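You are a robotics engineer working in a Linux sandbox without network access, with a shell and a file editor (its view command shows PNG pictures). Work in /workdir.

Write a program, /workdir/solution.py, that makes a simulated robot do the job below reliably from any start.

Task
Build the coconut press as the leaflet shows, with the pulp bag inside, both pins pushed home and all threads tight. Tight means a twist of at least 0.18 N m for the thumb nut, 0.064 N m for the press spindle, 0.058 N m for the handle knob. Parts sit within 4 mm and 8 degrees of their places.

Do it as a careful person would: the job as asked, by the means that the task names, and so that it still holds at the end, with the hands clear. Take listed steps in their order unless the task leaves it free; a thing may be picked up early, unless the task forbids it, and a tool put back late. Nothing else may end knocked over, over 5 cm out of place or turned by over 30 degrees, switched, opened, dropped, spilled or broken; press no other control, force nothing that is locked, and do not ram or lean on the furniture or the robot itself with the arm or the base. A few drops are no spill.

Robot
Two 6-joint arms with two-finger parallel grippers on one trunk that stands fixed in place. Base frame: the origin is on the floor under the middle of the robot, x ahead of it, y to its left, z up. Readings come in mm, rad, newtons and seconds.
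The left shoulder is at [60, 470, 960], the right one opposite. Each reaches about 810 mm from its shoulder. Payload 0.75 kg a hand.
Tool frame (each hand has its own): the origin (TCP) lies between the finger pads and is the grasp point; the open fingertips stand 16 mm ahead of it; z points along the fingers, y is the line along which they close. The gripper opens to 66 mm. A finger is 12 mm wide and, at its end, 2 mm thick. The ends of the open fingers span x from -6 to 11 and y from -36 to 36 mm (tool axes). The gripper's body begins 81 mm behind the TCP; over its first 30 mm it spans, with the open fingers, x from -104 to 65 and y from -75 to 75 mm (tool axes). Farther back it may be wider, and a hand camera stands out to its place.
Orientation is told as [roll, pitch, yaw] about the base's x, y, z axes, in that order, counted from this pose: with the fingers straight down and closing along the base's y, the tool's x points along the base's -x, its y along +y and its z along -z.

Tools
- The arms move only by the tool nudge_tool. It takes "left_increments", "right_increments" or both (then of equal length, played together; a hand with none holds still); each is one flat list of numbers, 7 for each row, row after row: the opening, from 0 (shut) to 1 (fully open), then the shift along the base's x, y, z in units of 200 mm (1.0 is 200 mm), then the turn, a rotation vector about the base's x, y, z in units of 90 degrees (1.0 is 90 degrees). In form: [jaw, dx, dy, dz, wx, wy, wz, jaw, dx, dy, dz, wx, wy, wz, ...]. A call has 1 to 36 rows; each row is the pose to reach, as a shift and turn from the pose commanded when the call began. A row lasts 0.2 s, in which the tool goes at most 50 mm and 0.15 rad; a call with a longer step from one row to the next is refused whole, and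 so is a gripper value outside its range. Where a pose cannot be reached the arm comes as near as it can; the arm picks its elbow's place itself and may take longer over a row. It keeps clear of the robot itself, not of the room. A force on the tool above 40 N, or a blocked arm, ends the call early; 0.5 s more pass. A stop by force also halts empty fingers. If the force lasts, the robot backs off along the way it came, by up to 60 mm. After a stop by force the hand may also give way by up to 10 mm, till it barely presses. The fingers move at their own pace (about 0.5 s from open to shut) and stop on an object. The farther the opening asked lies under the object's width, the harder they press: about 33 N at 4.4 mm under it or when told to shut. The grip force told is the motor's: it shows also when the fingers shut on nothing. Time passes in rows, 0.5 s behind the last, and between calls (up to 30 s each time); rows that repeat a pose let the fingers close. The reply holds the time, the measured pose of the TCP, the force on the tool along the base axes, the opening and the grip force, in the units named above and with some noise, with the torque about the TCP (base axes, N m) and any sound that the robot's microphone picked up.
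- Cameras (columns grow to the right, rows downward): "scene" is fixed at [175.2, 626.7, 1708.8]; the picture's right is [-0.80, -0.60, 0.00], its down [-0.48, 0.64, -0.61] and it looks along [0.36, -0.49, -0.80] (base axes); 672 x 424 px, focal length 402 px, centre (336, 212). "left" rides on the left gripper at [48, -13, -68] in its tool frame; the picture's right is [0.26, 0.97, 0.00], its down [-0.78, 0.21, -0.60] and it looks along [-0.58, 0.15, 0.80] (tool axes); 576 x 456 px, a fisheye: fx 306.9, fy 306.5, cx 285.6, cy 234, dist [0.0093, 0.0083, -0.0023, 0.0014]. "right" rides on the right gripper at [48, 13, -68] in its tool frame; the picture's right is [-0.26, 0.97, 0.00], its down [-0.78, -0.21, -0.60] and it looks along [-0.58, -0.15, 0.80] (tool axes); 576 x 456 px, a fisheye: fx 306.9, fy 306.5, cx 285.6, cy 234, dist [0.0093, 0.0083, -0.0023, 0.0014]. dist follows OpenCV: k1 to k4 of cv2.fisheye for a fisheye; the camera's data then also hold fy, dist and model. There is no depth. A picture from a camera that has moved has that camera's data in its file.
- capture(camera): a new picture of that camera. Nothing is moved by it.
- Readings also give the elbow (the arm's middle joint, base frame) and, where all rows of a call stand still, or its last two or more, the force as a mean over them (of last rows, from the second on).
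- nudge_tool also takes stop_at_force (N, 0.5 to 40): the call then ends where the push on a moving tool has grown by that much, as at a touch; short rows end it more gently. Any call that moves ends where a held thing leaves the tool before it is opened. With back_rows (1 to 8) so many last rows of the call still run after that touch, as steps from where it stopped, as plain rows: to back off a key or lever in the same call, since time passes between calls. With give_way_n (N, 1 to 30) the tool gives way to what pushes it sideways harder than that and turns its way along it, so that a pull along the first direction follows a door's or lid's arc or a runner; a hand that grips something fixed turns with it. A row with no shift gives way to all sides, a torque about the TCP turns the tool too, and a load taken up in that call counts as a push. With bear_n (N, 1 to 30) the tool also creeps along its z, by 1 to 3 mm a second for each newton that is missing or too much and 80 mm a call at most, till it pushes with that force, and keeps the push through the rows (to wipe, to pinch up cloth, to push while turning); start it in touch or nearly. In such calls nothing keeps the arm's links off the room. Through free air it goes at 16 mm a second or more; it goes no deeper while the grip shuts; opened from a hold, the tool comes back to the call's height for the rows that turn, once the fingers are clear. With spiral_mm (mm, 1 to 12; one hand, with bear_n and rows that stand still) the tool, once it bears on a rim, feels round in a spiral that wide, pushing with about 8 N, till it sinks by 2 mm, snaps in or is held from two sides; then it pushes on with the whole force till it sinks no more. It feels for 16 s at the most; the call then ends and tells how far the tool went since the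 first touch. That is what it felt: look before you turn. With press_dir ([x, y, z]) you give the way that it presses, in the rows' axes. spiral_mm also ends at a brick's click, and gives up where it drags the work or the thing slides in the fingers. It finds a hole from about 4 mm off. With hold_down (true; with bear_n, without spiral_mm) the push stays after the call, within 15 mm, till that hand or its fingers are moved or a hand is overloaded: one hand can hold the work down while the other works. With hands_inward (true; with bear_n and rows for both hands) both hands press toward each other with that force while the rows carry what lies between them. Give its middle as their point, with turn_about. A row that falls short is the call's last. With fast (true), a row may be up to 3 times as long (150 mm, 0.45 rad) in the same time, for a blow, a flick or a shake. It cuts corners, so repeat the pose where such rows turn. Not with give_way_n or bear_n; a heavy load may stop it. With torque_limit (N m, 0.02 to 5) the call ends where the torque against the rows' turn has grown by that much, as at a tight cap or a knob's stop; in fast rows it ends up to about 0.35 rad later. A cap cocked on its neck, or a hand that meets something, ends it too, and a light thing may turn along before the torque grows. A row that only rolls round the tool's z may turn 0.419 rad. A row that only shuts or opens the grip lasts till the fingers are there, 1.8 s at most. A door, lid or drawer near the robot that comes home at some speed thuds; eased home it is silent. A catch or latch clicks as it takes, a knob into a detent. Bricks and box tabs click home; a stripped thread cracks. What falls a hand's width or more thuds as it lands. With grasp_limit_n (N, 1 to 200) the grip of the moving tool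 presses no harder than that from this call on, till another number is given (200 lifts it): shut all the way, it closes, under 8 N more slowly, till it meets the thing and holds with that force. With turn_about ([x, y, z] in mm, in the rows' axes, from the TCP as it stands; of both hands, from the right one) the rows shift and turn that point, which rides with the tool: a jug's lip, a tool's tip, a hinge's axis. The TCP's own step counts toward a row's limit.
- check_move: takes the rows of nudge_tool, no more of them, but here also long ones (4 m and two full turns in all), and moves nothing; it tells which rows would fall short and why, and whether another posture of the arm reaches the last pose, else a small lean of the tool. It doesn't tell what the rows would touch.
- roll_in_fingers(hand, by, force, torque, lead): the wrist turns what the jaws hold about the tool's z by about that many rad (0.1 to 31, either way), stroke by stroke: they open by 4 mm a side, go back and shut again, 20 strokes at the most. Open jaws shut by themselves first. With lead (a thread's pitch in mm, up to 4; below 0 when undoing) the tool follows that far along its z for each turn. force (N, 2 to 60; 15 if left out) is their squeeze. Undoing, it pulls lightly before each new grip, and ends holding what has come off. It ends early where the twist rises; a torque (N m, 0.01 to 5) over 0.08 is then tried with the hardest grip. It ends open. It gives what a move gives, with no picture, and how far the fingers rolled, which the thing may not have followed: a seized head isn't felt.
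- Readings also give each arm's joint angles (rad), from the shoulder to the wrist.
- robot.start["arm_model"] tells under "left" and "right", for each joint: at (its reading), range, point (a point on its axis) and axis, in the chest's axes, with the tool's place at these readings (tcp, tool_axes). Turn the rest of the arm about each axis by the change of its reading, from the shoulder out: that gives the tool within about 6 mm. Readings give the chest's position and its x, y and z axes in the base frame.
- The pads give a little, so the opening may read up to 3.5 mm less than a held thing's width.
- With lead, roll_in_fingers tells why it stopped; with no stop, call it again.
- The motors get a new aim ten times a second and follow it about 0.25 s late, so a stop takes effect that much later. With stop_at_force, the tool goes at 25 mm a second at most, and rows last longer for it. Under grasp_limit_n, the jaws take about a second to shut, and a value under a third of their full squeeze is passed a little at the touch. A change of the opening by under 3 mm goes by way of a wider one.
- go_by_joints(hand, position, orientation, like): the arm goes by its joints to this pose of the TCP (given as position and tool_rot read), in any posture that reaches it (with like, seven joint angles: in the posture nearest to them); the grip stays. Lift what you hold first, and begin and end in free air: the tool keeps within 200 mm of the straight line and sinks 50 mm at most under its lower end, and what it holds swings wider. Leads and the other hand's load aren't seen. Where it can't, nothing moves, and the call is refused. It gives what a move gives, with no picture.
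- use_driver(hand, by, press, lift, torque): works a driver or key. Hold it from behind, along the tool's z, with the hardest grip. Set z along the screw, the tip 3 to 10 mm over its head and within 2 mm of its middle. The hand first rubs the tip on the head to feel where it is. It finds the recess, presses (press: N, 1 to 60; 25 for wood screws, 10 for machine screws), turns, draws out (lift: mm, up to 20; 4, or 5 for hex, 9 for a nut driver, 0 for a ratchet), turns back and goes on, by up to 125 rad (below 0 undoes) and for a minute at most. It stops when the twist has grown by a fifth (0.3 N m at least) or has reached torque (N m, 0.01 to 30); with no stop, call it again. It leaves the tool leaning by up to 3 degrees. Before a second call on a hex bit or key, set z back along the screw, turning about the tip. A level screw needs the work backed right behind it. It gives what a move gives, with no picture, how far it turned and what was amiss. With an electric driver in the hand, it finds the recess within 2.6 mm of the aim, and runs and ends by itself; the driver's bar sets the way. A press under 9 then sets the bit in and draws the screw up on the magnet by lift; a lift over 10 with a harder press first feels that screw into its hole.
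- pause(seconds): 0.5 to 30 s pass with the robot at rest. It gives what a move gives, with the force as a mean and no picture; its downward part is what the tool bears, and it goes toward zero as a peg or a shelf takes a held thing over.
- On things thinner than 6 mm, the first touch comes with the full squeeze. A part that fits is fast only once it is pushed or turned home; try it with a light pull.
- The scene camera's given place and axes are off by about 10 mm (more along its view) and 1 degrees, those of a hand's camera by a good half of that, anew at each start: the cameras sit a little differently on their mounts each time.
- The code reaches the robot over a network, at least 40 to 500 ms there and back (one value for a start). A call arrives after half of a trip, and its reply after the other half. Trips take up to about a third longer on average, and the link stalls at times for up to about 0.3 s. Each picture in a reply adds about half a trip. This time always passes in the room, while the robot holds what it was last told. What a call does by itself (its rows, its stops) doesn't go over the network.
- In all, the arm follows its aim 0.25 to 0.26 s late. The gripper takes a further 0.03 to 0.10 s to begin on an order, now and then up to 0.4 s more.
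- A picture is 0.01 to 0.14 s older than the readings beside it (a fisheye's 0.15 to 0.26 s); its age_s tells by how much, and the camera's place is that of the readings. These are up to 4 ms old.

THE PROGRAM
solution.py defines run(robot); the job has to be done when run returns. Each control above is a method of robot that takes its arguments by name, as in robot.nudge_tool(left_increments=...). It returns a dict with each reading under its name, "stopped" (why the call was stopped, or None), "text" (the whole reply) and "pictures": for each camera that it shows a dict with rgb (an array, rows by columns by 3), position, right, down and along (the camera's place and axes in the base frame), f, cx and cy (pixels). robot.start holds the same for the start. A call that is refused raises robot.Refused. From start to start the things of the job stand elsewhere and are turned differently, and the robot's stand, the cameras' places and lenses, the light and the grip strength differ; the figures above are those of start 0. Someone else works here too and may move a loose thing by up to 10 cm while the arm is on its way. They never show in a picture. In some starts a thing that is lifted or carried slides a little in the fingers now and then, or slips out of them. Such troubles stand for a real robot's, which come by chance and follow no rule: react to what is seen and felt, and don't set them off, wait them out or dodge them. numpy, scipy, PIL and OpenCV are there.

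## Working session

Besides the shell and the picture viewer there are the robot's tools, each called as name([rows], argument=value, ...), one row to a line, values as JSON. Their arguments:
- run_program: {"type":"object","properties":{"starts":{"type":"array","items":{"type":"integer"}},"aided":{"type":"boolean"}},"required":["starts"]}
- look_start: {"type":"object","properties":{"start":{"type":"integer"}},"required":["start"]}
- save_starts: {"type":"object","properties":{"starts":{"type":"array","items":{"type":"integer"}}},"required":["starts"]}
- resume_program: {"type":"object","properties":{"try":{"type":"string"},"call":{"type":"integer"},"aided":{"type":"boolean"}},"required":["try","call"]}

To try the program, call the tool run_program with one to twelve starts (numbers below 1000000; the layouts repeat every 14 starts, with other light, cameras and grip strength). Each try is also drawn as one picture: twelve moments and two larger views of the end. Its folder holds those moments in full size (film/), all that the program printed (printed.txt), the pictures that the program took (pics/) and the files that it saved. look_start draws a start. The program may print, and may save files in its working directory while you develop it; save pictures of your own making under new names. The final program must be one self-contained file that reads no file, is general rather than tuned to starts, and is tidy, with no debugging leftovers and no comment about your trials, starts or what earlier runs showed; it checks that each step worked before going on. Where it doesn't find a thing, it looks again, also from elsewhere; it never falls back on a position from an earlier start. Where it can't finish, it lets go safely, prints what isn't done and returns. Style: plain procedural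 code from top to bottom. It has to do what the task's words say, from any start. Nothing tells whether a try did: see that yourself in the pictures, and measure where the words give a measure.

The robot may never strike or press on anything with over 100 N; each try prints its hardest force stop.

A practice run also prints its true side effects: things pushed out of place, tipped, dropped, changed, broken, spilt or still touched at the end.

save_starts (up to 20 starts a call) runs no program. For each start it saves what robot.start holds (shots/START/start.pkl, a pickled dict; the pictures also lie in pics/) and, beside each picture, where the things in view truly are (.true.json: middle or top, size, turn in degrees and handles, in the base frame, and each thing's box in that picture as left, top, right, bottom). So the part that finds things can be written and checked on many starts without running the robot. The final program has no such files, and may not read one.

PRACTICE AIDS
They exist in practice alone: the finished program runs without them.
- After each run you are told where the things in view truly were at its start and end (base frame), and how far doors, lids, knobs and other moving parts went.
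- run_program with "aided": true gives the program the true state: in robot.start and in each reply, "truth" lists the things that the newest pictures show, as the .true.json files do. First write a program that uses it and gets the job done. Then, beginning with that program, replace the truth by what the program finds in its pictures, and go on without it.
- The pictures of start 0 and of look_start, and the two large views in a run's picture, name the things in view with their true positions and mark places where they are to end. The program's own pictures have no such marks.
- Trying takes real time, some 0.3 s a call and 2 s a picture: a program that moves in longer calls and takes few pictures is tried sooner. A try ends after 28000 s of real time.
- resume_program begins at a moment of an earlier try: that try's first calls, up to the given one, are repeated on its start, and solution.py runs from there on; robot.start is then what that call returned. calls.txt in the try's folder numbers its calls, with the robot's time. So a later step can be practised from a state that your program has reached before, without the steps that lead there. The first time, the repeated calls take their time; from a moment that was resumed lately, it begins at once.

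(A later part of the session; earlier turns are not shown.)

```bash
cd /workdir; cat src/i_build.py
```

```text
# ---------------------------------------------------------------- the steps of the leaflet

def seats(name):
    """The poses at which a part is in its place."""
    kind, base = name.split()[0], levelled(pose('base'), pose('base')[2, 3])
    column = 'column ' + name[-1]
    socket = base @ shift((*SOCKETS[int((name[-1] == '1') == RIG['swapped'])], 0))
    if kind == 'bar':
        tops = [at(pose(n), (0, 0, 175)) for n in ('column 1', 'column 2')]
        return [shift((*np.mean(tops, axis=0)[:2], base[2, 3] + 159.3)) @ turn(2, np.arctan2(*np.subtract(*tops)[1::-1]))]
    if kind == 'handle':
        return [shift(at(pose('spindle'), (0, 0, 73.5)) - 12 * UP) @ turn(2, yaw_of(pose('spindle')) + a) for a in (0, np.pi / 2)]
    return [{'column': lambda: socket @ shift(20.3 * UP),
             'pin': lambda: socket @ shift((0, 20.5, 45.8)) @ turn(0, np.pi / 2),
             'cup': lambda: base @ shift((*CUP_RING, 11)),
             'sieve': lambda: base @ shift((*CUP_RING, 30.5)),
             'pan': lambda: base @ shift((*MIDDLE, 63)),
             'dish': lambda: base @ shift((*MIDDLE, 67.5)),
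             'barrel': lambda: base @ shift((*MIDDLE, 71.5)),
             'bag': lambda: base @ shift((*MIDDLE, 72.5)),
             'disc': lambda: base @ shift((*MIDDLE, 112)),
             'washer': lambda: shift(at(pose(column), 175 * UP) - 18 * UP),
             'nut': lambda: shift(at(pose(column), 175 * UP) - 12 * UP),
             'spindle': lambda: shift(at(pose('bar'), 18 * UP) - FITS[kind][0] * UP),
             'knob': lambda: shift((at(pose('spindle'), 73.5 * UP) + at(pose('handle'), 12 * UP)) / 2)}[kind]()]


def entries(name):
    """The seats, moved sideways to the middle of the part that this one goes into."""
    outer = FITS[name.split()[0]][2][-1]
    if outer not in HAS_PLAY:
        return seats(name)
    mouth = at(pose(outer), shape_of(outer)['level'] * UP)
    return [shift((mouth - T[:3, 3]) * (0.7, 0.7, 0)) @ T for T in seats(name)]


ORDER = ['column 1', 'column 2', 'pin 1', 'pin 2', 'cup', 'sieve', 'pan', 'dish', 'barrel', 'bag', 'disc', 'bar',
         'washer 1', 'washer 2', 'nut 1', 'nut 2', 'spindle', 'handle', 'knob']


def set_down(h, place):
    name = held(h)
    goal = hover(h, lambda: [place], 0, [])
    slide_in(h, goal, 2, 3)
    let_go(h, ARM[h]['width'] + 1)


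def carry(name, h, grasp, width, place):
    pick(h, name, grasp, width)
    set_down(h, place)


def move_aside(name, keep_out=()):
    """Put a part down at another free place."""
    options = [(*best_grasp(name, pose(name), [place], 20 * UP), place) for place in free_spots(name, keep_out)]
    cost, *plan = min(options, key=lambda option: option[0], default=[np.inf])
    if not np.isfinite(cost):
        raise Failed('the %s cannot be moved aside' % name)
    note('clear', name)  #DEV
    carry(name, *plan)


def plan_drag():
    """Poses through which the base best goes toward the robot, between the boards, and the parts that lie in that lane."""
    def remoteness(U):
        points = np.array([(*MIDDLE, 220)] + [(x, y, z) for x, _ in SOCKETS for y, z in ((-25, 46), (33, 190))])
        left, right = [norm(apply(U, points) - SHOULDER[h], axis=1) for h in HANDS]
        return np.exp((np.r_[right[0], np.minimum(left, right)[1:]] - (540, 690, 640, 690, 640)) / 50).sum()

    T = pose('base')
    outlines = {name: apply(pose(name), shape_of(name)['edges'][:, :3]) for name in PART if not PART[name]['lost']}
    near = [name for name in ORDER if name in outlines and norm((pose(name) - T)[:2, 3]) < 400]
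    options = [(remoteness(T) - 0.3, [T, T], [])]
    for change in (0, -9, 9, -18, 18):
        turned = shift(T[:3, 3]) @ turn(2, RIG['first_yaw'] + change * DEG)
        x, y = apply(turned, oblong(112, 99, 0, n=(30, 30))[:, :3]).T[:2]
        sides = outlines['rack'][:, 1].max() + 15 - y.min(), outlines['board'][:, 1].min() - 15 - y.max()
        for margin in np.arange(-6, max(x.min() - table_front(), 20), 8):
            for aside in np.linspace(*sides, 6):
                goal = shift((table_front() + margin - x.min(), aside, 0)) @ turned
                lane = [twisted(T, share * twist_between(T, goal)) for share in (0.3, 0.65, 1, 1.1)]
                blocking = [name for name in near if distance(apply(inv(lane), outlines[name]), [box(112, 99, 0, 99)]).min() < 6]
                options.append((remoteness(goal) + len(blocking) + abs(change) / 40 + max(18 - margin, 0) / 16, lane, blocking))
    return min(options, key=lambda option: option[0])[1:]


def drag_socket(socket, way):
    """Take one socket of the base in the fingers and pull it; the soft arm must be urged well beyond the goal."""
    poses, widths, own = grasps('base')
    own[np.abs(at(poses[0], PAD)[:, 0] - socket[0]) > 50] = np.inf
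    costs = np.array([own + grasp_costs(h, 'base', pose('base'), way * (1 + 30 / norm(way)))[0] for h in HANDS])
    if not np.isfinite(costs.min()):
        return False
    h, grasp, width = HANDS[costs.min(1).argmin()], poses[0, costs.min(0).argmin()], widths[0]
    park(OTHER[h])
    reach_for(h, 'base', grasp, width, 2)
    set_jaw(h, 0)
    goal = tool(h)[:3, 3] + way
    for urge in (12, 18, 23, 28, 33):
        left = goal - tool(h)[:3, 3]
        note('  drag', left)  #DEV
        if left @ way > 5 * norm(way) and ARM[h]['width'] > width - 6:
            glide(h, shift(left * (1 + urge / norm(left))) @ tool(h), 6, True)
    moved = (way + tool(h)[:3, 3] - goal) * (1, 1, 0)
    let_go(h, width + 8)
    PART['base']['T'] = shift(0.8 * moved) @ pose('base')
    PART['base']['doubt'] = True
    locate('base', [pose('base')])
    return True


def draw_base_near():
    """Walk the base toward the robot by its sockets, after moving aside what lies in its way."""
    lane, blocking = plan_drag()
    note('DRAG', pose('base')[:2, 3], lane[-2][:2, 3], RIG['first_yaw'] / DEG, yaw_of(lane[-2]) / DEG)  #DEV
    for name in blocking:
        move_aside(name, [('base', T) for T in lane])
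    sockets = np.c_[SOCKETS, (0, 0)]
    for pull in range(6):
        ways = apply(lane[-2], sockets) - apply(pose('base'), sockets)
        nearest = [min(at(pose('base'), (110 * np.sign(x), y, 0))[0] for y in (-97, 97)) for x, _ in SOCKETS]
        ways[:, 0] = np.maximum(ways[:, 0], table_front() - 12 - (min(nearest) if np.ptp(nearest) > 110 else np.array(nearest)))
        left = norm(ways, axis=1)
        order = [k for k in np.argsort(0.2 * apply(lane[-2], sockets)[:, 0] * (pull == 0) - left) if left[k] > 14 + 2 * pull]
        if not any(drag_socket(SOCKETS[k], ways[k] * min(1, (55 + abs(left[0] - left[1])) / left[k])) for k in order):
            return


def plan_draws(h, name):
    """Search for the fewest pulls at the ends of a long part that bring it within easy reach; it trails and slides round
    what it meets. Yields the first pulls of such ways, best first: the end, its shift and the part's pose afterward."""
    poses, _, own = grasps(name)
    wrists, corner = at(poses[:, own < 2.3], -WRIST_TO_TCP * UP).reshape(-1, 3), shape_of(name)['edges'][:, :3].max(0)
    outline, T, flat = oblong(*corner[:2] - 2, 0, n=(36, 3))[:, :3], pose(name), np.array([1, 1j, 0])
    level = TABLE + 10 * (T[2, 3] > TABLE + 4.5)
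    taken = gaps_to_room(np.insert(MAP, 2, level + 3, axis=2).reshape(-1, 1, 3), 0, (name,)).min(0) < 0

    def placed(points, middle, axis):
        return middle[..., None] + axis[..., None] * (points @ flat)

    def overlap(middle, axis, points=outline):
        cell = (placed(points, middle, axis) - complex(*MAP[0, 0])) / CELL + 0.5 + 0.5j
        return taken[np.ravel_multi_index(np.int32([cell.real, cell.imag]), MAP.shape[:2], mode='clip')].sum(-1)

    def stretch(middle, axis):
        far = np.hypot(np.abs(placed(wrists, middle - SHOULDER[h] @ flat, axis)), level + wrists[:, 2] - SHOULDER[h][2])
        return np.maximum(far.min(1), REACH - 50) + 30 * (overlap(middle, axis, outline * (0.3, 2.2, 0)) > 0)

    ends, ways = np.repeat([-0.85, 0.85], 24) * corner[0], np.outer([35, 80] * 2, np.exp(1j * DEG * ROUND[::2])).ravel()
    middle, axis, first, results = T[None, :3, 3] @ flat, np.exp([1j * yaw_of(T)]), np.array([-1]), {}
    allowed = 1.5 * overlap(middle, axis)[0]
    for _ in range(6 * (stretch(middle, axis)[0] > REACH - 25)):
        points = middle[:, None] + axis[:, None] * ends
        farthest = np.abs([points - SHOULDER[h] @ flat + share * ways for share in (0, 1)]).max(0)
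        state, pull = np.nonzero((farthest < 765) & (np.cos(np.angle(ways / ends / axis[:, None])) > -0.5))
        axis, point, first = axis[state], points[state, pull], np.where(first[state] < 0, pull, first[state])
        for _ in range(6):
            point = point + ways[pull] / 7
            axes = np.exp(1j * (np.angle(axis + ways[pull] / 9 / ends[pull])[:, None] + (0, -0.04, 0.04)))
            free = overlap(point[:, None] - ends[pull, None] * axes, axes) <= allowed
            axis, point, pull, first = [each[free.any(1)] for each in (np.choose(free.argmax(1), axes.T), point, pull, first)]
        middle = point - ends[pull] * axis
        results = results or dict(zip(first, shift(np.c_[middle.real, middle.imag, 0 * first + T[2, 3]]) @ turn(2, np.angle(axis))))
        far = stretch(middle, axis)
        order = np.argsort(far)
        for k in dict.fromkeys(first[order][far[order] < REACH - 22]):
            yield np.array([ends[k], 0, corner[2]]), (ways[k] * flat.conj()).real, results[k]
        cells = np.c_[middle.real / 30, middle.imag / 30, np.angle(axis) / 0.25][order].round()
        unlike = order[np.sort(np.unique(cells, axis=0, return_index=True)[1])[:400]]
        middle, axis, first = middle[unlike], axis[unlike], first[unlike]


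def draw_by_end(h, name, local, way, result):
    """Pull one end of a long part over the table, with the shut fingertips on it. Tells whether the arm could."""
    heading, tilt = np.array(np.meshgrid(ROUND, ANY_TILT)).reshape(2, -1) * DEG
    tools = tool_pose((0, 0, 0), heading, tilt) @ shift(-np.c_[3 + 4 * np.sign(tilt), 0 * tilt, 16 + 0 * tilt])
    steps = at(pose(name), local) + [-5 * UP, 25 * UP, way - 5 * UP, way + 25 * UP]
    cost = sum(effort(h, shift(step) @ tools, 0, (name,)) for step in steps) + tilt ** 2
    if cost.min() > 9:
        return False
    note('DRAW', name, cost.min(), local, way)  #DEV
    park(OTHER[h])
    set_jaw(h, 30)
    travel(h, shift(steps[1]) @ tools[cost.argmin()])
    if spot(sight(h), name, 2, 5):
        T = shift(at(pose(name), local)) @ tools[cost.argmin()]
        set_jaw(h, 0)
        glide(h, shift(2 * UP) @ T, 5)
        steps = [share * way - 13 * UP for share in np.linspace(0, 1, 16)] + [way, way + 15 * UP, way + 30 * UP]
        send(h, inverse(h, shift(steps[:1] + steps) @ T)[0])
        set_jaw(h, 40)
    locate(name, [result, pose(name)])
    return True


def pair_up(kind):
    """Of two like parts, let the one farther left go to the socket farther left."""
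    one, two = kind + ' 1', kind + ' 2'
    if (pose(one) - pose(two))[1, 3] * (seats('column 1')[0] - seats('column 2')[0])[1, 3] < 0:
        PART[one], PART[two] = PART[two], PART[one]


def plan_fetch(name):
    """The cheapest way to get the part into a hand that can put it in its place: cost, function and arguments."""
    kind, goals = name.split()[0], seats(name)
    lift = goals[0][:3, 2] * (FITS[kind][0] + 20)
    watch = 'base' if 'base' in FITS[kind][2] else None
    cost, h, grasp, width = best_grasp(name, pose(name), goals, lift, watch)
    plans = [(cost, pick, (h, name, grasp, width))]
    if cost > 7 and kind not in ('bag', 'washer', 'nut', 'knob'):
        cost, *plan = plan_hand_over(name, goals, lift, watch)
        plans.append((cost + 1, hand_over, (name, *plan)))
    if cost > 7 and kind not in ('column', 'pin', 'spindle'):
        for place in free_spots(name):
            first, second = best_grasp(name, pose(name), [place], 20 * UP), best_grasp(name, place, goals, lift, watch)
            plans.append((max(first[0], second[0]) + 2 + 0.1 * second[0], carry, (name, *first[1:], place)))
    return min(plans, key=lambda plan: plan[0])


def clear_the_way(name):
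    """Move aside the loose part that keeps the hands most from this one, or from its place."""
    places = [pose(name), seats(name)[0]]
    loose = [other for other in ORDER if other != name and not PART[other]['built'] and not PART[other]['lost']]
    loose = sorted(loose, key=lambda other: min(norm((pose(other) - T)[:2, 3]) for T in places) - 2 * shape_of(other)['radius'])[:4]
    for other in loose:
        PART[other]['lost'] = True
        cost = plan_fetch(name)[0]
        if cost < 12:
            break
    for each in loose:
        PART[each]['lost'] = False
    if loose and cost < 12:
        move_aside(other, [('unknown', shift((*T[:2, 3], TABLE))) for T in places + [pose(other)]])


def fetch(name):
    """Get the part into a hand that can put it in its place."""
    h = nearer_hand(name)
    for draws in range(7 * (name in ('bar', 'handle'))):
        is_easy = np.min(grasp_costs(h, name, pose(name), 45 * UP) + grasps(name)[2]) < 5 + draws
        if is_easy or not any(draw_by_end(h, name, *pull) for pull in plan_draws(h, name)):
            break
    for _ in range(3):
        cost, action, arguments = plan_fetch(name)
        if cost > 15:
            clear_the_way(name)
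            cost, action, arguments = plan_fetch(name)
        note('PLAN', name, cost, action.__name__)  #DEV
        if np.isfinite(cost):
            action(*arguments)
        if PART[name]['holder']:
            return PART[name]['holder']
    raise Failed('no hand can take the %s to its place' % name)


def misfit(name):
    """How far a part is from its place: sideways, along its axis, and by angle."""
    off = inv(seats(name)[0]) @ pose(name)
    middle = at(off, (0, 0, shape_of(name)['edges'][:, 2].max() / 2))
    return norm(middle[:2]), off[2, 3], np.hypot(np.arccos(min(off[2, 2], 1)), (name == 'pan') * yaw_of(off))


def is_seated(name):
    """Whether the part is in its place, or on its thread. Parts that have play there are held to a closer measure."""
    kind, (aside, along, angle) = name.split()[0], misfit(name)
    most_aside, most_angle = (3, 7 * DEG) if kind in HAS_PLAY else (7, 16 * DEG)
    return (not PART[name]['holder'] and aside < most_aside and angle < most_angle
            and -6 < along < (FITS[kind][0] - 1.5 if kind in THREADS else 3.5))


def eyes_on(name):
    return [h for h in HANDS if norm((tool(h) - pose(name))[:3, 3]) < 260]


def settle(h, goal):
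    """Centre a part that has play in its place; it first nudges the one round it to the middle, if that stands aside."""
    name = held(h)
    guides = FITS[name][2]
    for eye in eyes_on(name):
        look(sight(eye), name, guides, 0.7, 2)
    way = (seats(name)[0] - pose(name))[:3, 3] * (1, 1, 0)
    nudge = (seats(name)[0] - entries(name)[0])[:3, 3]
    ways = [way + 3.7 * nudge / norm(nudge), way] if name in ('barrel', 'disc') and norm(nudge) > 1.4 else [way]
    note('  settle', way, nudge / 0.7)  #DEV
    if len(ways) > 1 or norm(way) > 0.9:
        here = shift((pose(name) - goal)[:3, 3] + 1.2 * UP) @ goal @ inv(PART[name]['T'])
        for way in ways:
            trim(h, shift(way) @ here, PART[name]['T'][:3, 3], 0.6, UP)


def inspect(name):
    """Look at a part that a hand has just let go of, from elsewhere if need be."""
    seen = False
    for eye in eyes_on(name):
        seen |= spot(sight(eye), name, 0.3 if seen else 1.5, 4)
    if not seen and not spot(glance(pose(name)[:3, 3], 1)[0], name, 2, 4):
        PART[name]['doubt'] = True
        raise Failed('the %s is not seen where it was put' % name)


def install(name):
    """Bring a part to its place; the other hand's camera helps with parts that hide their place, and after a failure."""
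    kind = name.split()[0]
    depth, _, guides = FITS[kind]
    if name == 'handle' and not PART[name]['holder']:
        find_square()
    h = PART[name]['holder'] or fetch(name)
    PART[name]['tries'] += 1
    goal = hover(h, lambda: entries(name), depth, [guide.replace('#', name[-1]) for guide in guides],
                 kind in ('column', 'pin', 'bag', 'disc', 'bar') or PART[name]['tries'] > 1, kind in THREADS)
    try:
        if kind in THREADS:
            start_thread(h, goal)
        elif kind in HAS_PLAY:
            slide_in(h, goal, 1.5, 3.5)
            settle(h, goal)
        else:
            slide_in(h, goal, 6 if kind == 'pin' else 3, 3.5)
            seen = is_held(sight(h), name)
            note('  inside', seen, offset(h, goal))  #DEV
            if norm(offset(h, goal)[:2]) > 9 or (kind == 'column' and not seen):
                raise Failed('the %s went beside its place' % name)
    except Failed:
        if held(h):
            glide(h, shift((depth + 15 - offset(h, goal)[2]) * goal[:3, 2]) @ tool(h), 5, True)
        raise
    let_go(h, ARM[h]['width'] + 1)
    inspect(name)
    note('PLACED', name, *misfit(name)[:2], misfit(name)[2] / DEG)  #DEV
    if not is_seated(name):
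        PART[name]['doubt'] = True
        raise Failed('the %s does not sit in its place' % name)


def screw(name):
    """Turn the part home, stroke by stroke, till it feels tight in two grips running."""
    pitch, part, snug, done = THREADS[name.split()[0]][0], PART[name], False, False
    h, grasp, width, start, end = best_stroke(name, (pose(name)[2, 3], seats(name)[0][2, 3]))
    note('STROKE', h, np.arccos(-grasp[2, 2]) / DEG, (start - end) / DEG)  #DEV
    middle = at(grasp, PAD)
    park(OTHER[h])
    stand_upright(name, middle, start)
    reach_for(h, name, grasp, width)
    for _ in range(60):
        stand_upright(name, middle, start)
        trim(h, pose(name) @ grasp, PAD, 1.8 if part['slack'] > 2 else 1.3)
        angle, tight = stroke(h, name, grasp, start, end, max(part['slack'], (misfit(name)[1] - 3) * 2 * np.pi / pitch))
        note('  stroke', pose(name)[:3, 3] - (0, 0, TABLE), misfit(name)[1], (start - angle) / DEG, part['slack'])  #DEV
        part.update(T=shift(pitch * (angle - start) / (2 * np.pi) * UP) @ pose(name), slack=part['slack'] + angle - start)
        snug, done = tight, snug and tight and start - angle < 0.9
        if done:
            break
        set_jaw(h, gape(width))
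        swing(h, pose(name)[:3, 3], grasp, angle, start)
        spot(sight(h), name, 1, 3)
    let_go(h, width)
    inspect(name)
    note('TIGHT', name, done, *misfit(name), part['slack'] / 2 / np.pi)  #DEV
    if not done or misfit(name)[1] > 3.5:
        raise Failed('the %s did not come tight in its place' % name)


def stand_upright(name, pivot, yaw):
    """A round part on its thread stands upright, and may be taken as turned to any angle."""
    PART[name]['T'] = shift(at(pose(name), pivot)) @ turn(2, yaw) @ shift(-pivot)


def find_square():
    """Turn the spindle's pose to the faces of its square, as close pictures show them."""
    yaws, matches, pics = np.arange(0, 90, 5) * DEG, 0, []
    for _ in range(3):
        pics.append(look_at(at(pose('spindle'), 68 * UP), 55, unlike=pics))
        if spot(steadied(pics[-1]), 'spindle', 0.5, 2):
            cov = np.diag([0.3, 0.3, 0.3, 0.002, 0.002, 0.01]) ** 2
            matches += np.array([fit(pics[-1:], 'square', pose('spindle') @ turn(2, yaw), cov)[2] for yaw in yaws]) ** 3
    mean = np.sum(matches * np.exp(4j * yaws))
    if not mean:
        raise Failed('the square of the spindle was not seen')
    PART['spindle']['T'] = pose('spindle') @ turn(2, np.angle(mean) / 4)
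    note('SQUARE', yaw_of(pose('spindle')) / DEG, np.int32(100 * matches))  #DEV


def recover():
    """After a failure, the base may have been pushed; empty hands open and rise."""
    if 'base' in PART:
        slacken('base', 1)
    for h in HANDS:
        ARM[h]['exact'] = False
        if not held(h) and tool(h)[2, 3] < 1020:
            set_jaw(h, max(ARM[h]['width'] + 8, 30))
            glide(h, backed(tool(h), 25), 5, True)


def build_in(name):
    """One step of the leaflet."""
    if not is_seated(name):
        install(name)
    PART[name]['built'] = True
    if name.startswith('column'):
        tie(name, seats(name)[0], (0.4, 0.4, 0.6, 0.005, 0.005, 0.02))
    if name.split()[0] in THREADS:
        RIG.get('check', lambda *a: 0)('screw ' + name)  #DEV
        screw(name)


def likely_poses(name):
    """Where to begin looking for a part: where it was, or below if it fell, or in its place if it was near that."""
    T = pose(name)
    poses = [levelled(T, ground(T[None, :2, 3])[0]) if PART[name]['lost'] else T]
    return seats(name) + poses if PART[name]['tries'] and misfit(name)[0] < 15 else poses


def persist(step, *arguments):
    """Do a step; after a failure, look again for what is in doubt and try anew."""
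    for attempt in range(8):
        try:
            if attempt:
                recover()
            for name, part in list(PART.items()):
                if part['doubt'] or (part['lost'] and name in arguments):
                    if name.startswith('washer') and not part['doubt'] and not RIG.get('uncovered'):
                        move_aside('handle', [('handle', pose('handle'))])
                        RIG['uncovered'] = True
                    if not locate(name, likely_poses(name) if part['doubt'] else ()) and name in arguments:
                        raise Failed('the %s was not found' % name)
            return step(*arguments)
        except (Failed, RIG['robot'].Refused) as trouble:
            note('FAILED', trouble)  #DEV
            reason = str(trouble)
    raise Failed(reason)


def stand_clear():
    for h in HANDS:
        if held(h):
            lay_down(h)
    for h in sorted(HANDS, key=lambda h: -tool(h)[2, 3]):
        park(h)


def run(robot):
    start_up(robot)
    to_do = list(ORDER)
    try:
        persist(take_stock)
        persist(draw_base_near)
        for name in ORDER:
            if name.endswith('1'):
                pair_up(name[:-2])
            persist(build_in, name)
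            to_do.remove(name)
    except Failed as trouble:
        print('Stopped: %s. Not done: %s.' % (trouble, ', '.join(to_do)))
        recover()
    try:
        persist(stand_clear)
    except Failed as trouble:
        print('The hands are not clear: %s.' % trouble)
```

```bash
cd /workdir; cat src/g_hold.py src/f_survey.py
```

```text
# ---------------------------------------------------------------- choosing a grasp, and taking hold

BACK_OFF = 45.
ROUND, TWOFOLD, ONE_WAY = np.arange(0, 360, 15), (0, 180), (0,)
STEEP, ANY_TILT = np.arange(-45, 46, 5), np.arange(-70, 71, 5)


def hold(point, heading, width, cost=0., lean=0):
    """point: where the fingertips' lowest corner goes. lean: how far the fingers close off level. In degrees."""
    return shift(point) @ turn(2, heading * DEG) @ turn(0, lean * DEG), width, cost


def rim(radius, z, wall, angles=(90,), cost=0.):
    return [hold((radius * np.cos(a * DEG), radius * np.sin(a * DEG), z), a + way, wall, cost)
            for a in angles for way in (-90, 90)]


# For each kind: the turns that leave it alike, the tilts of the tool, the squeeze in N, and the holds.
HOLDS = {
    'base': (ONE_WAY, STEEP, 200, [hold((*c, 32), a, 30) for c in SOCKETS for a in (0, 90, 180, 270)]),
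    'column': (TWOFOLD, np.arange(-100, 101, 10), 200,
               [hold((0, 0, z), a, 14, abs(z - 70) / 60) for z in (52, 70, 90, 110, 122) for a in (0, 90)]),
    'pin': (ROUND, np.r_[-140:-19:5, 20:141:5], 200, [hold((0, 0, z), 0, 16, abs(z - 44) / 15) for z in (35, 44, 49)]),
    'cup': (ROUND, ANY_TILT, 15, [hold((0, 0, 16), 0, 53)] + rim(26, 16, 1.5, cost=1.5)),
    'sieve': (ROUND, ANY_TILT, 15, [hold((0, 0, 11), 0, 56.2)] + rim(26.5, 12, 3.2, cost=1)),
    'pan': (ONE_WAY, STEEP, 200, rim(57.4, 8, 1.8, range(-45, 226, 15))),
    'dish': (ROUND, STEEP, 200, rim(51.75, 15, 1.5)),
    'barrel': (ROUND, STEEP, 200, rim(46.45, 52, 1.7)),
    'bag': (ROUND, ANY_TILT, 200, [hold((0, 0, 42), 0, 16)]),
    'disc': (ROUND, ANY_TILT, 200, [hold((0, 0, 22), 0, 32)]),
    'bar': (TWOFOLD, ANY_TILT, 200, [hold((x, 0, 2.5 + 0.3 * abs(lean)), 0, 30, (x / 25) ** 2 + abs(lean) / 4, lean)
                                     for x in range(-45, 46, 15) for lean in (-15, -8, 0, 8, 15)]),
    'washer': (ROUND, ANY_TILT, 20, [hold((0, 0, 0.7), 0, 21.6)]),
    'nut': (ROUND, ANY_TILT, 20, [hold((0, 0, 2), 0, 27.4)]),
    'spindle': (ROUND, np.arange(-130, 131, 5), 200,
                [hold((0, 0, 47), 0, 26.2), hold((0, 0, 52), 0, 26.2, 0.5), hold((0, 0, 22), 0, 13.8, 1.5)]),
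    'handle': (TWOFOLD, ANY_TILT, 200, [hold((0, 0, 1.5), 0, 23.4)] + [
        hold((x, 0, 1.5 + 0.2 * abs(lean)), 0, 14, abs(x) / 50 + abs(lean) / 4, lean)
        for x in (-45, -25, 25, 45) for lean in (-15, 0, 15)]),
    'knob': (ROUND, ANY_TILT, 20, [hold((0, 0, 3), 0, 24)]),
}


def grasps(name):
    """Tool poses in the part's frame, by like turn and by grasp, with each grasp's width and cost."""
    kind = name.split()[0]
    turns, tilts, _, holds = HOLDS[kind]
    places, widths, costs = zip(*holds)
    tilts = tilts * DEG
    rise = np.outer((16 - PAD[2]) * np.abs(np.cos(tilts)) + 5 * np.abs(np.sin(tilts)), UP)
    poses = np.vstack([place @ tool_pose(rise, 0, tilts) @ shift(-PAD) for place in places])
    slant = {'pin': 0.7 * (tilts < 0), 'column': 1.5 * np.cos(tilts - 0.1) ** 4}.get(kind, np.minimum(2.5 * tilts ** 2, 4))
    return turn(2, np.multiply(turns, DEG))[:, None] @ poses, np.repeat(widths, len(tilts)), np.add.outer(costs, slant).ravel()


def gape(width):
    return min(width + 13, FULL_OPEN)


def backed(T, far, upward=True):
    """Tool poses drawn back, and up in the plane between the fingers."""
    way = upward * (UP - T[..., :3, 1] * T[..., 2:3, 1]) - T[..., :3, 2]
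    return shift(far * way / (norm(way, axis=-1, keepdims=True) + 1e-9)) @ T


def grasp_costs(h, name, T, lift, watch=None):
    """The cost of each grasp for coming to the part at that pose, and for moving it from there by lift."""
    poses, widths, _ = grasps(name)
    costs, part = np.zeros(poses.shape[:2]), PART[name]
    PART[name] = dict(part, T=T, holder=None, lost=False)
    for width in set(widths):
        tools = (T @ poses[:, widths == width]).reshape(-1, 4, 4)
        cost = effort(h, tools, width + 7)
        for share, U, opening, skip in ((0.5, backed(tools, 12), gape(width), ()), (0.5, backed(tools, BACK_OFF), gape(width), ()),
                                        (0.3, shift(lift / 2) @ tools, width, (name,)), (0.5, shift(lift) @ tools, width, (name,))):
            fine = np.isfinite(cost)
            cost[fine] += share * effort(h, U[fine], opening, skip)
        if watch:
            cost[fine] += blindness(h, shift(0.8 * lift) @ tools[fine], watch)
        costs[:, widths == width] = cost.reshape(len(poses), -1)
    PART[name] = part
    return costs


def reach_for(h, name, grasp, width, tolerance=1.):
    """Bring the open fingers round the part, looking at it on the way."""
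    set_jaw(h, max(gape(width), 40))
    expected, upward = pose(name) @ grasp, not held(OTHER[h])
    travel(h, backed(expected, BACK_OFF, upward))
    for far in (BACK_OFF, 17):
        if far < BACK_OFF:
            set_jaw(h, gape(width))
            glide(h, backed(pose(name) @ grasp, far, upward))
        if not spot(sight(h), name, far / 25, far / 10) and far == BACK_OFF:
            PART['base']['doubt'], PART[name]['doubt'] = PART[name]['built'], not PART[name]['holder']
            raise Failed('the %s is not where it was' % name)
        if norm(at(pose(name) @ grasp, PAD) - at(expected, PAD)) > 12:
            raise Failed('the %s has moved' % name)
    T = pose(name) @ grasp
    glide(h, T, 5)
    trim(h, T, PAD, tolerance)


def grip(h, name, grasp, width):
    """Shut the fingers on the part, which settles between them."""
    off = twist_between(np.eye(4), inv(tool(h) @ shift(PAD)) @ pose(name) @ grasp @ shift(PAD)) * (1, 0, 1, 0, 1, 0)
    set_jaw(h, 0, HOLDS[name.split()[0]][2])
    note('grip', name, ARM[h]['width'], width, off[:3])  #DEV
    if not -4.5 < ARM[h]['width'] - width < (7 if width < 5 else 3):
        let_go(h, width)
        PART[name]['doubt'] = True
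        raise Failed('the fingers missed the %s' % name)
    put(name, twisted(shift(PAD), off) @ shift(-PAD) @ inv(grasp), (0.3, 0.3, 0.3, 0, 0, 0), h)
    loosen(name, np.array([0.7, 1.3 * (width < 5), 0.7, 0.02, 0.03, 0.02]) + abs(grasp[2, 1]) * np.array([6, 6, 6, 0.6, 0, 0.5]), PAD)
    PART[name].update(width=min(ARM[h]['width'], width), built=False)


def lose(name):
    put(name, pose(name), LOOSE)
    PART[name].update(lost=True, doubt=True)
    raise Failed('the %s slipped out of the fingers' % name)


def is_held(pic, name):
    """Feel for the part in the fingers and look at it: it may have slid, and a squat one may have swung across them."""
    h = pic['hand']
    if ARM[h]['width'] < PART[name]['width'] - 4:
        return False
    if name.split()[0] in ('nut', 'knob'):
        across = pic['tool'] @ shift((4, 0, 12)) @ turn(1, (-np.pi / 2, np.pi / 2)) @ shift(-7.5 * UP)
        match, _, T = ranked([fit([pic], name, T, np.diag(LOOSE ** 2))[::-1] for T in across])[0]
        if match > max(measure(pic, name)[0] + 0.08, 0.78):
            note('SWIVEL', name, match)  #DEV
            put(name, inv(pic['tool']) @ T, LOOSE / 3, h)
    return spot(pic, name, 1.5, 4) or spot(pic, name, 7)


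def check_hold(h):
    """Make sure that the hand still has its part. Gives the picture."""
    name, pic = held(h), sight(h)
    if not is_held(pic, name) and ARM[h]['width'] < max(PART[name]['width'] - 4, 3):
        lose(name)
    return pic


def let_go(h, width, far=BACK_OFF):
    """Open the fingers and draw them back."""
    if held(h):
        put(held(h), pose(held(h)), LOOSE * (0.5, 0.5, 0.5, 0.3, 0.3, 0.3))
    T, upward = tool(h), not held(OTHER[h])
    slacken('base', 0.7 * (norm((T - pose('base'))[:2, 3]) < 150))
    set_jaw(h, width + 8)
    glide(h, backed(T, 18, upward), 5)
    set_jaw(h, max(gape(width), 30))
    glide(h, backed(T, far, upward))


def pick(h, name, grasp, width):
    park(OTHER[h])
    reach_for(h, name, grasp, width)
    grip(h, name, grasp, width)
    T, (aside, along, _) = tool(h), misfit(name) if PART[name]['tries'] else (np.inf,) * 3
    way = seats(name)[0][:3, 2] * max(FITS[name.split()[0]][0] + 18 - along, 15) if aside < 8 else 43 * UP
    for far in np.linspace(0, norm(way), 4 if name.startswith('column') or aside < 8 else 2)[1:]:
        glide(h, shift(far * way / norm(way)) @ T, 6, True)
    if not is_held(sight(h), name) and (name != 'bag' or ARM[h]['width'] < 6):
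        glide(h, shift(5 * way / norm(way)) @ T, 6, True)
        lose(name)


def best_grasp(name, start, goals, lift, watch=None):
    """The cheapest hand and grasp to take the part from start to one of the goals: cost, hand, grasp and width."""
    poses, widths, own = grasps(name)
    options = []
    for h in HANDS:
        cost = grasp_costs(h, name, start, 45 * UP) + own
        if np.isfinite(cost).any():
            cost = cost + np.min([grasp_costs(h, name, goal, lift, watch).min(0) for goal in goals], axis=0)
        i, k = np.unravel_index(cost.argmin(), cost.shape)
        options.append((cost[i, k], h, poses[i, k], widths[k]))
    note('grasp', name, [(o[1], round(float(o[0]), 1), round(np.arccos(-o[2][2, 2]) / DEG)) for o in options])  #DEV
    return min(options, key=lambda option: option[0])


def free_spots(name, keep_out=(), rest=np.eye(4)):
    """Poses on level ground with room for the part and the fingers, where both hands reach them or the nearer one does."""
    spots, form = np.dstack([MAP, ground(MAP)])[::2, ::2], shape_of(name)
    floor, half = spots[..., 2].copy(), int(form['radius'] / CELL / 2) + 4
    room = 3 * np.minimum(spots[..., 0] - table_front() - 4, 540 - np.abs(spots[..., 1]))
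    for other, T in [(n, pose(n)) for n, part in PART.items() if n != name and not part['lost']] + list(keep_out):
        solids = shape_of(other)['solids'][other in ('rack', 'board'):]
        room = np.minimum(room, distance(apply(inv(T), spots), solids - (0, 0, 0, 0, 0, 80, 0)))
    far = [norm(spots - SHOULDER[h], axis=-1) for h in (nearer_hand(name), OTHER[nearer_hand(name)])]
    both, one = np.maximum(*far), np.abs(far[0] - 440)
    yaws, out = np.unique(np.arange(0, 180, 30) * (form['turns'] if rest[2, 2] > 0.99 else 2)), []
    for lie in turn(2, yaws * DEG) @ rest:
        patch = np.zeros((2 * half + 1,) * 2, np.uint8)
        cv2.fillConvexPoly(patch, np.int32(surround(name, lie, 7)[:, 1::-1] / CELL / 2 + half + 0.5), 1)
        gap = cv2.erode(room, patch) * (cv2.dilate(floor, patch) == cv2.erode(floor, patch))
        cost = np.where(gap > 5, 4 * np.maximum(28 - gap, 0), np.inf)
        for aim in [both, one] + [both, both, both, one] * (len(yaws) == 1):
            if np.isfinite(cost.min()):
                best = spots.reshape(-1, 3)[np.argmin(cost + aim)]
                cost[norm(spots - best, axis=-1) < 45] = np.inf
                out.append(shift(best) @ lie)
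    return out


def nearer_hand(name):
    return min(HANDS, key=lambda h: norm(pose(name)[:3, 3] - SHOULDER[h]))


def lay_down(h):
    """Lay what the hand holds on a free place; a small part may be let go aslant, as it rights itself."""
    name = held(h)
    size = shape_of(name)['radius']
    places = np.reshape(free_spots(name, (), rests_of(name, size > 30)[-1]), (-1, 1, 1, 4, 4))
    turns, slants = turn(2, DEG * np.array(HOLDS[name.split()[0]][0]))[:, None], np.linspace(-1, 1, 7)
    swivels = shift(PAD) @ turn(1, slants * min(20 / size, 0.8)) @ shift(-PAD)
    tools = (shift(np.outer(1 + 6 * np.abs(slants), UP)) @ places @ turns @ inv(PART[name]['T']) @ swivels).reshape(-1, 4, 4)
    cost = effort(h, tools, ARM[h]['width'] + 8, (name,)) + strain(h, shift(30 * UP) @ tools)
    cost += np.resize(6 * np.abs(slants), len(cost))
    if not np.isfinite(cost).any():
        raise Failed('there is no place to lay down the %s' % name)
    note('LAY', name, cost.min(), tools[cost.argmin()][:3, 3])  #DEV
    park(OTHER[h])
    travel(h, shift(30 * UP) @ tools[cost.argmin()])
    glide(h, tools[cost.argmin()], 5, True)
    let_go(h, ARM[h]['width'] + 1)
    PART[name]['doubt'] = True


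def table_front():
    return pose('rack')[0, 3] - 200


def plan_hand_over(name, goals, lift, watch):
    """A grasp for each hand, and a pose in the air at which the part goes from the one to the other."""
    poses, widths, own = grasps(name)
    meetings = np.tile(np.eye(4), (900, 1, 1))
    meetings[:, :3, :3] = Rotation.random(900, random_state=1).as_matrix()
    meetings = shift((330, 0, 1020)) @ meetings @ shift(-at(poses, PAD).mean((0, 1)))
    behind = np.hstack([at(poses[0], (3, 0, z)) for z in (9, -20)])
    behind[:, [0, 3]] *= len(poses) < 3
    crowding = 4 * np.exp(-norm(behind[:, None] - behind, axis=-1) / 30)
    best = (np.inf,)
    for h in HANDS:
        first = grasp_costs(h, name, pose(name), 45 * UP) + own
        second = np.min([grasp_costs(OTHER[h], name, goal, lift, watch).min(0) for goal in goals], axis=0) + own
        pairs = first.min(0)[:, None] + second
        for k, m in zip(*np.unravel_index(np.argsort(pairs + crowding, axis=None)[:500], pairs.shape)):
            if pairs[k, m] + 1.5 >= best[0]:
                continue
            giving = poses[first[:, k].argmin(), k]
            gaps = np.min([gap_between(hand_balls(h, backed(giving, a, False)[None], widths[k] + 8),
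                                       hand_balls(OTHER[h], backed(poses[:, m], b, False), gape(widths[m]) + b / 3))
                           for a, b in ((0, 0), (25, 0), (0, 20), (0, BACK_OFF))], axis=0)
            for j in np.argsort(-gaps)[:min(np.sum(gaps > 3), 3)]:
                both = (h, giving), (OTHER[h], poses[j, m])
                cost = pairs[k, m] + 4 * np.exp(-gaps[j] / 7) + sum(
                    strain(hand, backed(meetings @ grasp, far, False)) / 2 + 0.2 * (1 + (meetings @ grasp)[:, 2, 2]) ** 2
                    for hand, grasp in both for far in (0, BACK_OFF))
                for i in np.argsort(cost)[:5]:
                    arms = [balls(hand, inverse(hand, meetings[i:i + 1] @ grasp)[0], 30) for hand, grasp in both]
                    if cost[i] < best[0] and min(gaps_to_room(*arm, (name,)).min() for arm in arms) > 25 and gap_between(*arms) > -3:
                        best = cost[i], h, giving, widths[k], meetings[i], poses[j, m], widths[m]
                        note('  meet', cost[i], gaps[j], at(giving, PAD), giving[:3, 2], at(poses[j, m], PAD), poses[j, m][:3, 2])  #DEV
    return best


def hand_over(name, h, giving, first_width, meeting, taking, width):
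    pick(h, name, giving, first_width)
    travel(h, meeting @ inv(PART[name]['T']))
    check_hold(h)
    reach_for(OTHER[h], name, taking, width)
    grip(OTHER[h], name, taking, width)
    let_go(h, first_width)
    park(h)
    check_hold(OTHER[h])


# ---------------------------------------------------------------- getting to know the table

SURVEY = [(330, -250, 1040, 0, 0, 0), (290, -70, 1010, 10, -10, 0), (420, -100, 1000, 70, 8, -25),
          (550, -120, 1010, 35, 22, -10), (550, -280, 1010, 0, 5, 0), (540, -450, 1010, 0, 0, -15),
          (400, -460, 1010, 90, -15, -90), (270, -470, 980, 0, -12, 0), (390, -420, 1000, 90, 22, 0),
          (580, -340, 1010, 0, 18, 160), (500, -110, 1010, 40, 25, 150), (350, -190, 960, 90, 0, 0)]
BY_SIZE = ['leaflet', 'pan', 'dish', 'barrel', 'bar', 'disc', 'bag', 'sieve', 'cup', 'handle', 'column 1', 'column 2',
           'pin 1', 'pin 2', 'nut 1', 'nut 2', 'knob', 'spindle', 'washer 1', 'washer 2']
SURE = 0.43


def survey(hands=HANDS):
    """Pictures of the whole table; the list above is for the right hand, and is mirrored for the left."""
    pics = []
    for h in hands:
        park(OTHER[h])
        for x, y, z, heading, tilt, roll in SURVEY:
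            T = tool_pose((x, SIDE[h] * y, z), SIDE[h] * heading * DEG, tilt * DEG, SIDE[h] * roll * DEG)
            if clearance(h, inverse(h, T[None])[0])[0] > 20:
                travel(h, T)
                pics.append(snap(h))
    return pics


def balance_colours(pics):
    """Take each camera's colour cast from the wood of the boards."""
    grid = np.stack(np.meshgrid(np.arange(-150, 151, 10), np.arange(-130, 131, 10), 10), -1).reshape(-1, 3)
    points = np.vstack([apply(pose(name), grid) for name in ('rack', 'board')])
    for h in HANDS:
        own = [(pic, pixels(pic, points)) for pic in pics if pic['hand'] == h]
        light = np.log(np.vstack([sample(pic['rgb'], uv)[sample(pic['clear'], uv)] for pic, uv in own]) + 8.)
        cast = np.median(light - light[:, 1:2], axis=0) - (0.21, 0, -0.33)
        ARM[h]['gain'] = np.exp(-1.07 * cast)
        for pic, _ in own:
            pic['rgb'] = balanced(pic['rgb'], ARM[h]['gain'])


def circle_base(pics):
    """Pictures of the base from several sides, with each hand."""
    middle, views = guesses(pics, 'base', np.eye(4), 1)[0][:3, 3] + 30 * UP, []
    put('unknown', shift((560, -380, TABLE)), np.zeros(6))
    for h in HANDS[::-1]:
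        own = []
        for far in (215, 200, 200, 190, 190):
            own.append(look_at(middle, far, (h,), own))
            observe(own[-1], 'fingers')
        views += own
    PART['unknown']['lost'] = True
    return views


def find_base(views):
    """Find the base in each picture by itself; how the findings differ tells the arms' errors."""
    cov, findings = np.diag([6, 6, 7, 0.03, 0.03, 0.04]) ** 2, []
    for pic in views:
        attend(pic)
        fits = [fit([pic], 'base', T @ turn(2, yaw), cov) for T in guesses([pic], 'base', np.eye(4), 2) for yaw in (0, np.pi)]
        T, _, match = fit([pic], 'base', max(fits, key=lambda result: result[2])[0], cov / 4)
        findings.append((match, pic, inv(pic['camera']) @ T))
    findings = ranked(findings)
    note('base', np.array([f[0] for f in findings]) * 10)  #DEV
    match, pic, seen = findings[0]
    if match < 0.55:
        raise Failed('the base was not found')
    put('base', levelled(pic['camera'] @ seen, TABLE), 12 * FLAT)
    for match, pic, seen in findings:
        attend(pic)
        observe(pic, 'base', 0.58, seen if match > 0.62 else None)


def yaw_of(T):
    return np.arctan2(T[1, 0], T[0, 0])


def levelled(T, height):
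    return shift((*T[:2, 3], height)) @ turn(2, yaw_of(T))


def review(pics, names, least=0.55):
    for pic in pics:
        attend(pic)
        for name in names:
            observe(pic, name, least)
    for pic in pics:
        attend(pic)
    return pics


def find_boards(pics):
    """Find the two boards, which lie side by side."""
    review(pics, [])
    wood = plan_view(pics, TABLE + 10, lambda rgb: likeness(rgb, 'wood')[..., None])[..., 0]
    outline = np.pad(np.pad(np.zeros((152, 132)), 4, constant_values=1), 4, constant_values=-1)
    scores = [cv2.filter2D(wood * (side * MAP[..., 1] > 0), -1, outline, borderType=cv2.BORDER_CONSTANT) for side in (-1, 1)]
    row = np.max(scores, axis=2).sum(0).argmax()
    for name, score in zip(('rack', 'board'), scores):
        put(name, shift((*MAP[row, score[row].argmax()] - CELL / 2, TABLE)), 5 * FLAT)
    review(pics, ['rack', 'board'], 0.62)
    FILTER['cov'] *= 4
    review(pics, ['fingers', 'base', 'rack', 'board'])


def calibrate():
    """Learn both arms' errors from the fingers, the base and the two boards. Gives the pictures taken."""
    for h in HANDS:
        park(h)
        for opening in (25, 45, FULL_OPEN):
            set_jaw(h, opening)
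            observe(snap(h), 'fingers')
    pics = survey()
    views = circle_base(pics)
    find_base(views)
    pics = views + sorted(pics, key=lambda pic: norm(pic['camera'][:2, 3] - pose('base')[:2, 3]))
    find_boards(pics)
    balance_colours(pics)
    return pics


def rests_of(name, fallen=False):
    """The ways in which a part may rest on a level place."""
    rests = {'leaflet': [turn(1, 30 * DEG)],
             'pin': [shift((50, 0, 15)) @ turn(1, -90 * DEG), shift((50, 0, 2)) @ turn(1, -81 * DEG)][:1 + fallen],
             'column': [np.eye(4), shift((90, 0, 7)) @ turn(1, -90 * DEG)][:1 + fallen],
             'nut': [np.eye(4), shift((7, 0, 13.7)) @ turn(1, -90 * DEG)][:1 + fallen],
             'knob': [np.eye(4), shift((8, 0, 12)) @ turn(1, -90 * DEG)][:1 + fallen],
             'spindle': [np.eye(4), shift((45, 0, 8)) @ turn(1, -84 * DEG)]}
    return rests.get(name.split()[0], [np.eye(4)])


def with_hole_found(pics, name, T):
    """A column's pose, turned by a quarter if need be: its faces mirror the wood, but its cross hole looks grey."""
    def greyness(U):
        faces = [(pic, *in_sight(pic, name, U, line((0, y, 21), (0, y, 48), 16)[:, :3])) for pic in pics for y in (-7.3, 7.3)]
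        tints = [np.log(sample(pic['rgb'], uv) + 8.) @ (-1, 0, 1) for pic, _, uv, seen in faces if seen[5:].all()]
        return sum(tint[:8].max() - tint[8:].max() for tint in tints) + 0.4 * abs(U[:3, 1] @ pose('rack')[:3, 0])

    note('hole', greyness(T), greyness(T @ turn(2, np.pi / 2)))  #DEV
    return max(T, T @ turn(2, np.pi / 2), key=greyness)


def glance(point, count):
    """Pictures of a place from several sides."""
    pics = []
    for _ in range(count):
        pics.append(steadied(look_at(point, 170, [h for h in HANDS if not held(h)], pics)))
    return pics


def look_round(name, poses):
    """Search close pictures for a part, at and round the given poses. Gives the best score and pose."""
    pics = glance(at(poses[0], shape_of(name)['paint'].mean(0)), 4)
    found = search(pics, name, rests_of(name, True), poses[0][:3, 3]) + [judge(pics, name, T) for T in poses]
    score, T = ranked(found)[0]
    note('LOCATE', name, score, T[:3, 3], T[2, 2])  #DEV
    return score, with_hole_found(pics, name, T) if name.startswith('column') else T, pics


def locate(name, poses=(), pics=None):
    """Find a part: round the given poses, else all over the table, with a close look at the likeliest places."""
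    found = [look_round(name, poses)] if len(poses) else [(0,)]
    if found[0][0] < SURE:
        pics = pics or review(survey(), ['rack', 'board', 'base'])
        for score, T in search(pics, name, rests_of(name, True))[:3]:
            if ranked(found)[0][0] < SURE and score > 0.22 and min(norm(T[:3, 3] - SHOULDER[h]) for h in HANDS) < 820:
                found.append(look_round(name, [T]))
    if ranked(found)[0][0] < (SURE if name.startswith('washer') else 0.3):
        PART[name].update(lost=name != 'base' and not PART[name]['built'], doubt=False)
        return False
    _, T, pics = ranked(found)[0]
    if name == 'base':
        change = levelled(T, TABLE) @ inv(pose(name))
        for part in [PART[name]] + [part for part in PART.values() if part['built']]:
            part.update(T=change @ part['T'], doubt=False)
        slacken(name, 3)
        review(pics, ['rack', 'board', 'base'])
    else:
        put(name, T, LOOSE)
    return True


def take_stock():
    """Find all parts, and look closely at those that are in doubt. One that lies hidden is sought when it is needed."""
    pics, unsure = calibrate(), []
    for name in BY_SIZE:
        score, T = search(pics, name, rests_of(name))[0]
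        put(name, with_hole_found(pics, name, T) if name.startswith('column') else T, LOOSE)
        PART[name]['lost'] = score < 0.25
        if score < SURE and name != 'leaflet':
            note('STOCK', name, score)  #DEV
            unsure.append(name)
    for name in unsure:
        locate(name, pics=review(pics, []))
    RIG.update(swapped=bool(pose('base')[0, 0] > 0), first_yaw=yaw_of(pose('base')))
```

```bash
cd /workdir/runs; nproc; for d in 030_* 029_* 028_*; do echo $d $(stat -c '%y' $d/n0 | cut -c12-19) $(stat -c '%y' $d/log.txt | cut -c12-19) $(grep CHECKPOINT $d/log.txt | tail -1); done; ls 030_start36; df -h /workdir | tail -1
```

```text
2
030_start36 10:30:29 11:24:11 1228 2288 CHECKPOINT end cpu 142.79
030_start39 10:30:00 11:29:11 1329 2780 CHECKPOINT end cpu 167.00
030_start42 10:30:29 11:39:14 1709 3243 CHECKPOINT end cpu 158.21
030_start43 10:29:34 11:12:42 634 1428 CHECKPOINT bar cpu 116.23
030_start44 10:29:33 11:17:31 1066 2187 CHECKPOINT end cpu 146.10
030_start45 10:30:00 11:07:00 260 643 CHECKPOINT column 2 cpu 94.44
030_start46 10:30:30 11:14:28 832 1978 CHECKPOINT end cpu 120.34
030_start48 10:29:59 11:23:25 1172 2534 CHECKPOINT end cpu 123.85
030_start51 10:29:33 12:20:46 891 1651 CHECKPOINT screw nut 1 cpu 124.90
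030_start52 10:29:34 11:15:42 994 2120 CHECKPOINT end cpu 128.97
030_start54 10:30:29 11:13:00 862 1947 CHECKPOINT end cpu 118.54
030_start55 10:30:01 11:00:50 224 604 CHECKPOINT column 1 cpu 97.97
029_start1
028_start0
calls.pkl
calls.txt
ck
film
film.png
log.txt
n0
pics
printed.txt
seen.pkl
sol.py
solution.py
/dev/vda        252G  8.7G   73G  11% /stat: cannot statx '029_start1/n0': No such file or directory
stat: cannot statx '029_start1/log.txt': No such file or directory
grep: 029_start1/log.txt: No such file or directory
stat: cannot statx '028_start0/n0': No such file or directory
stat: cannot statx '028_start0/log.txt': No such file or directory
grep: 028_start0/log.txt: No such file or directory
```

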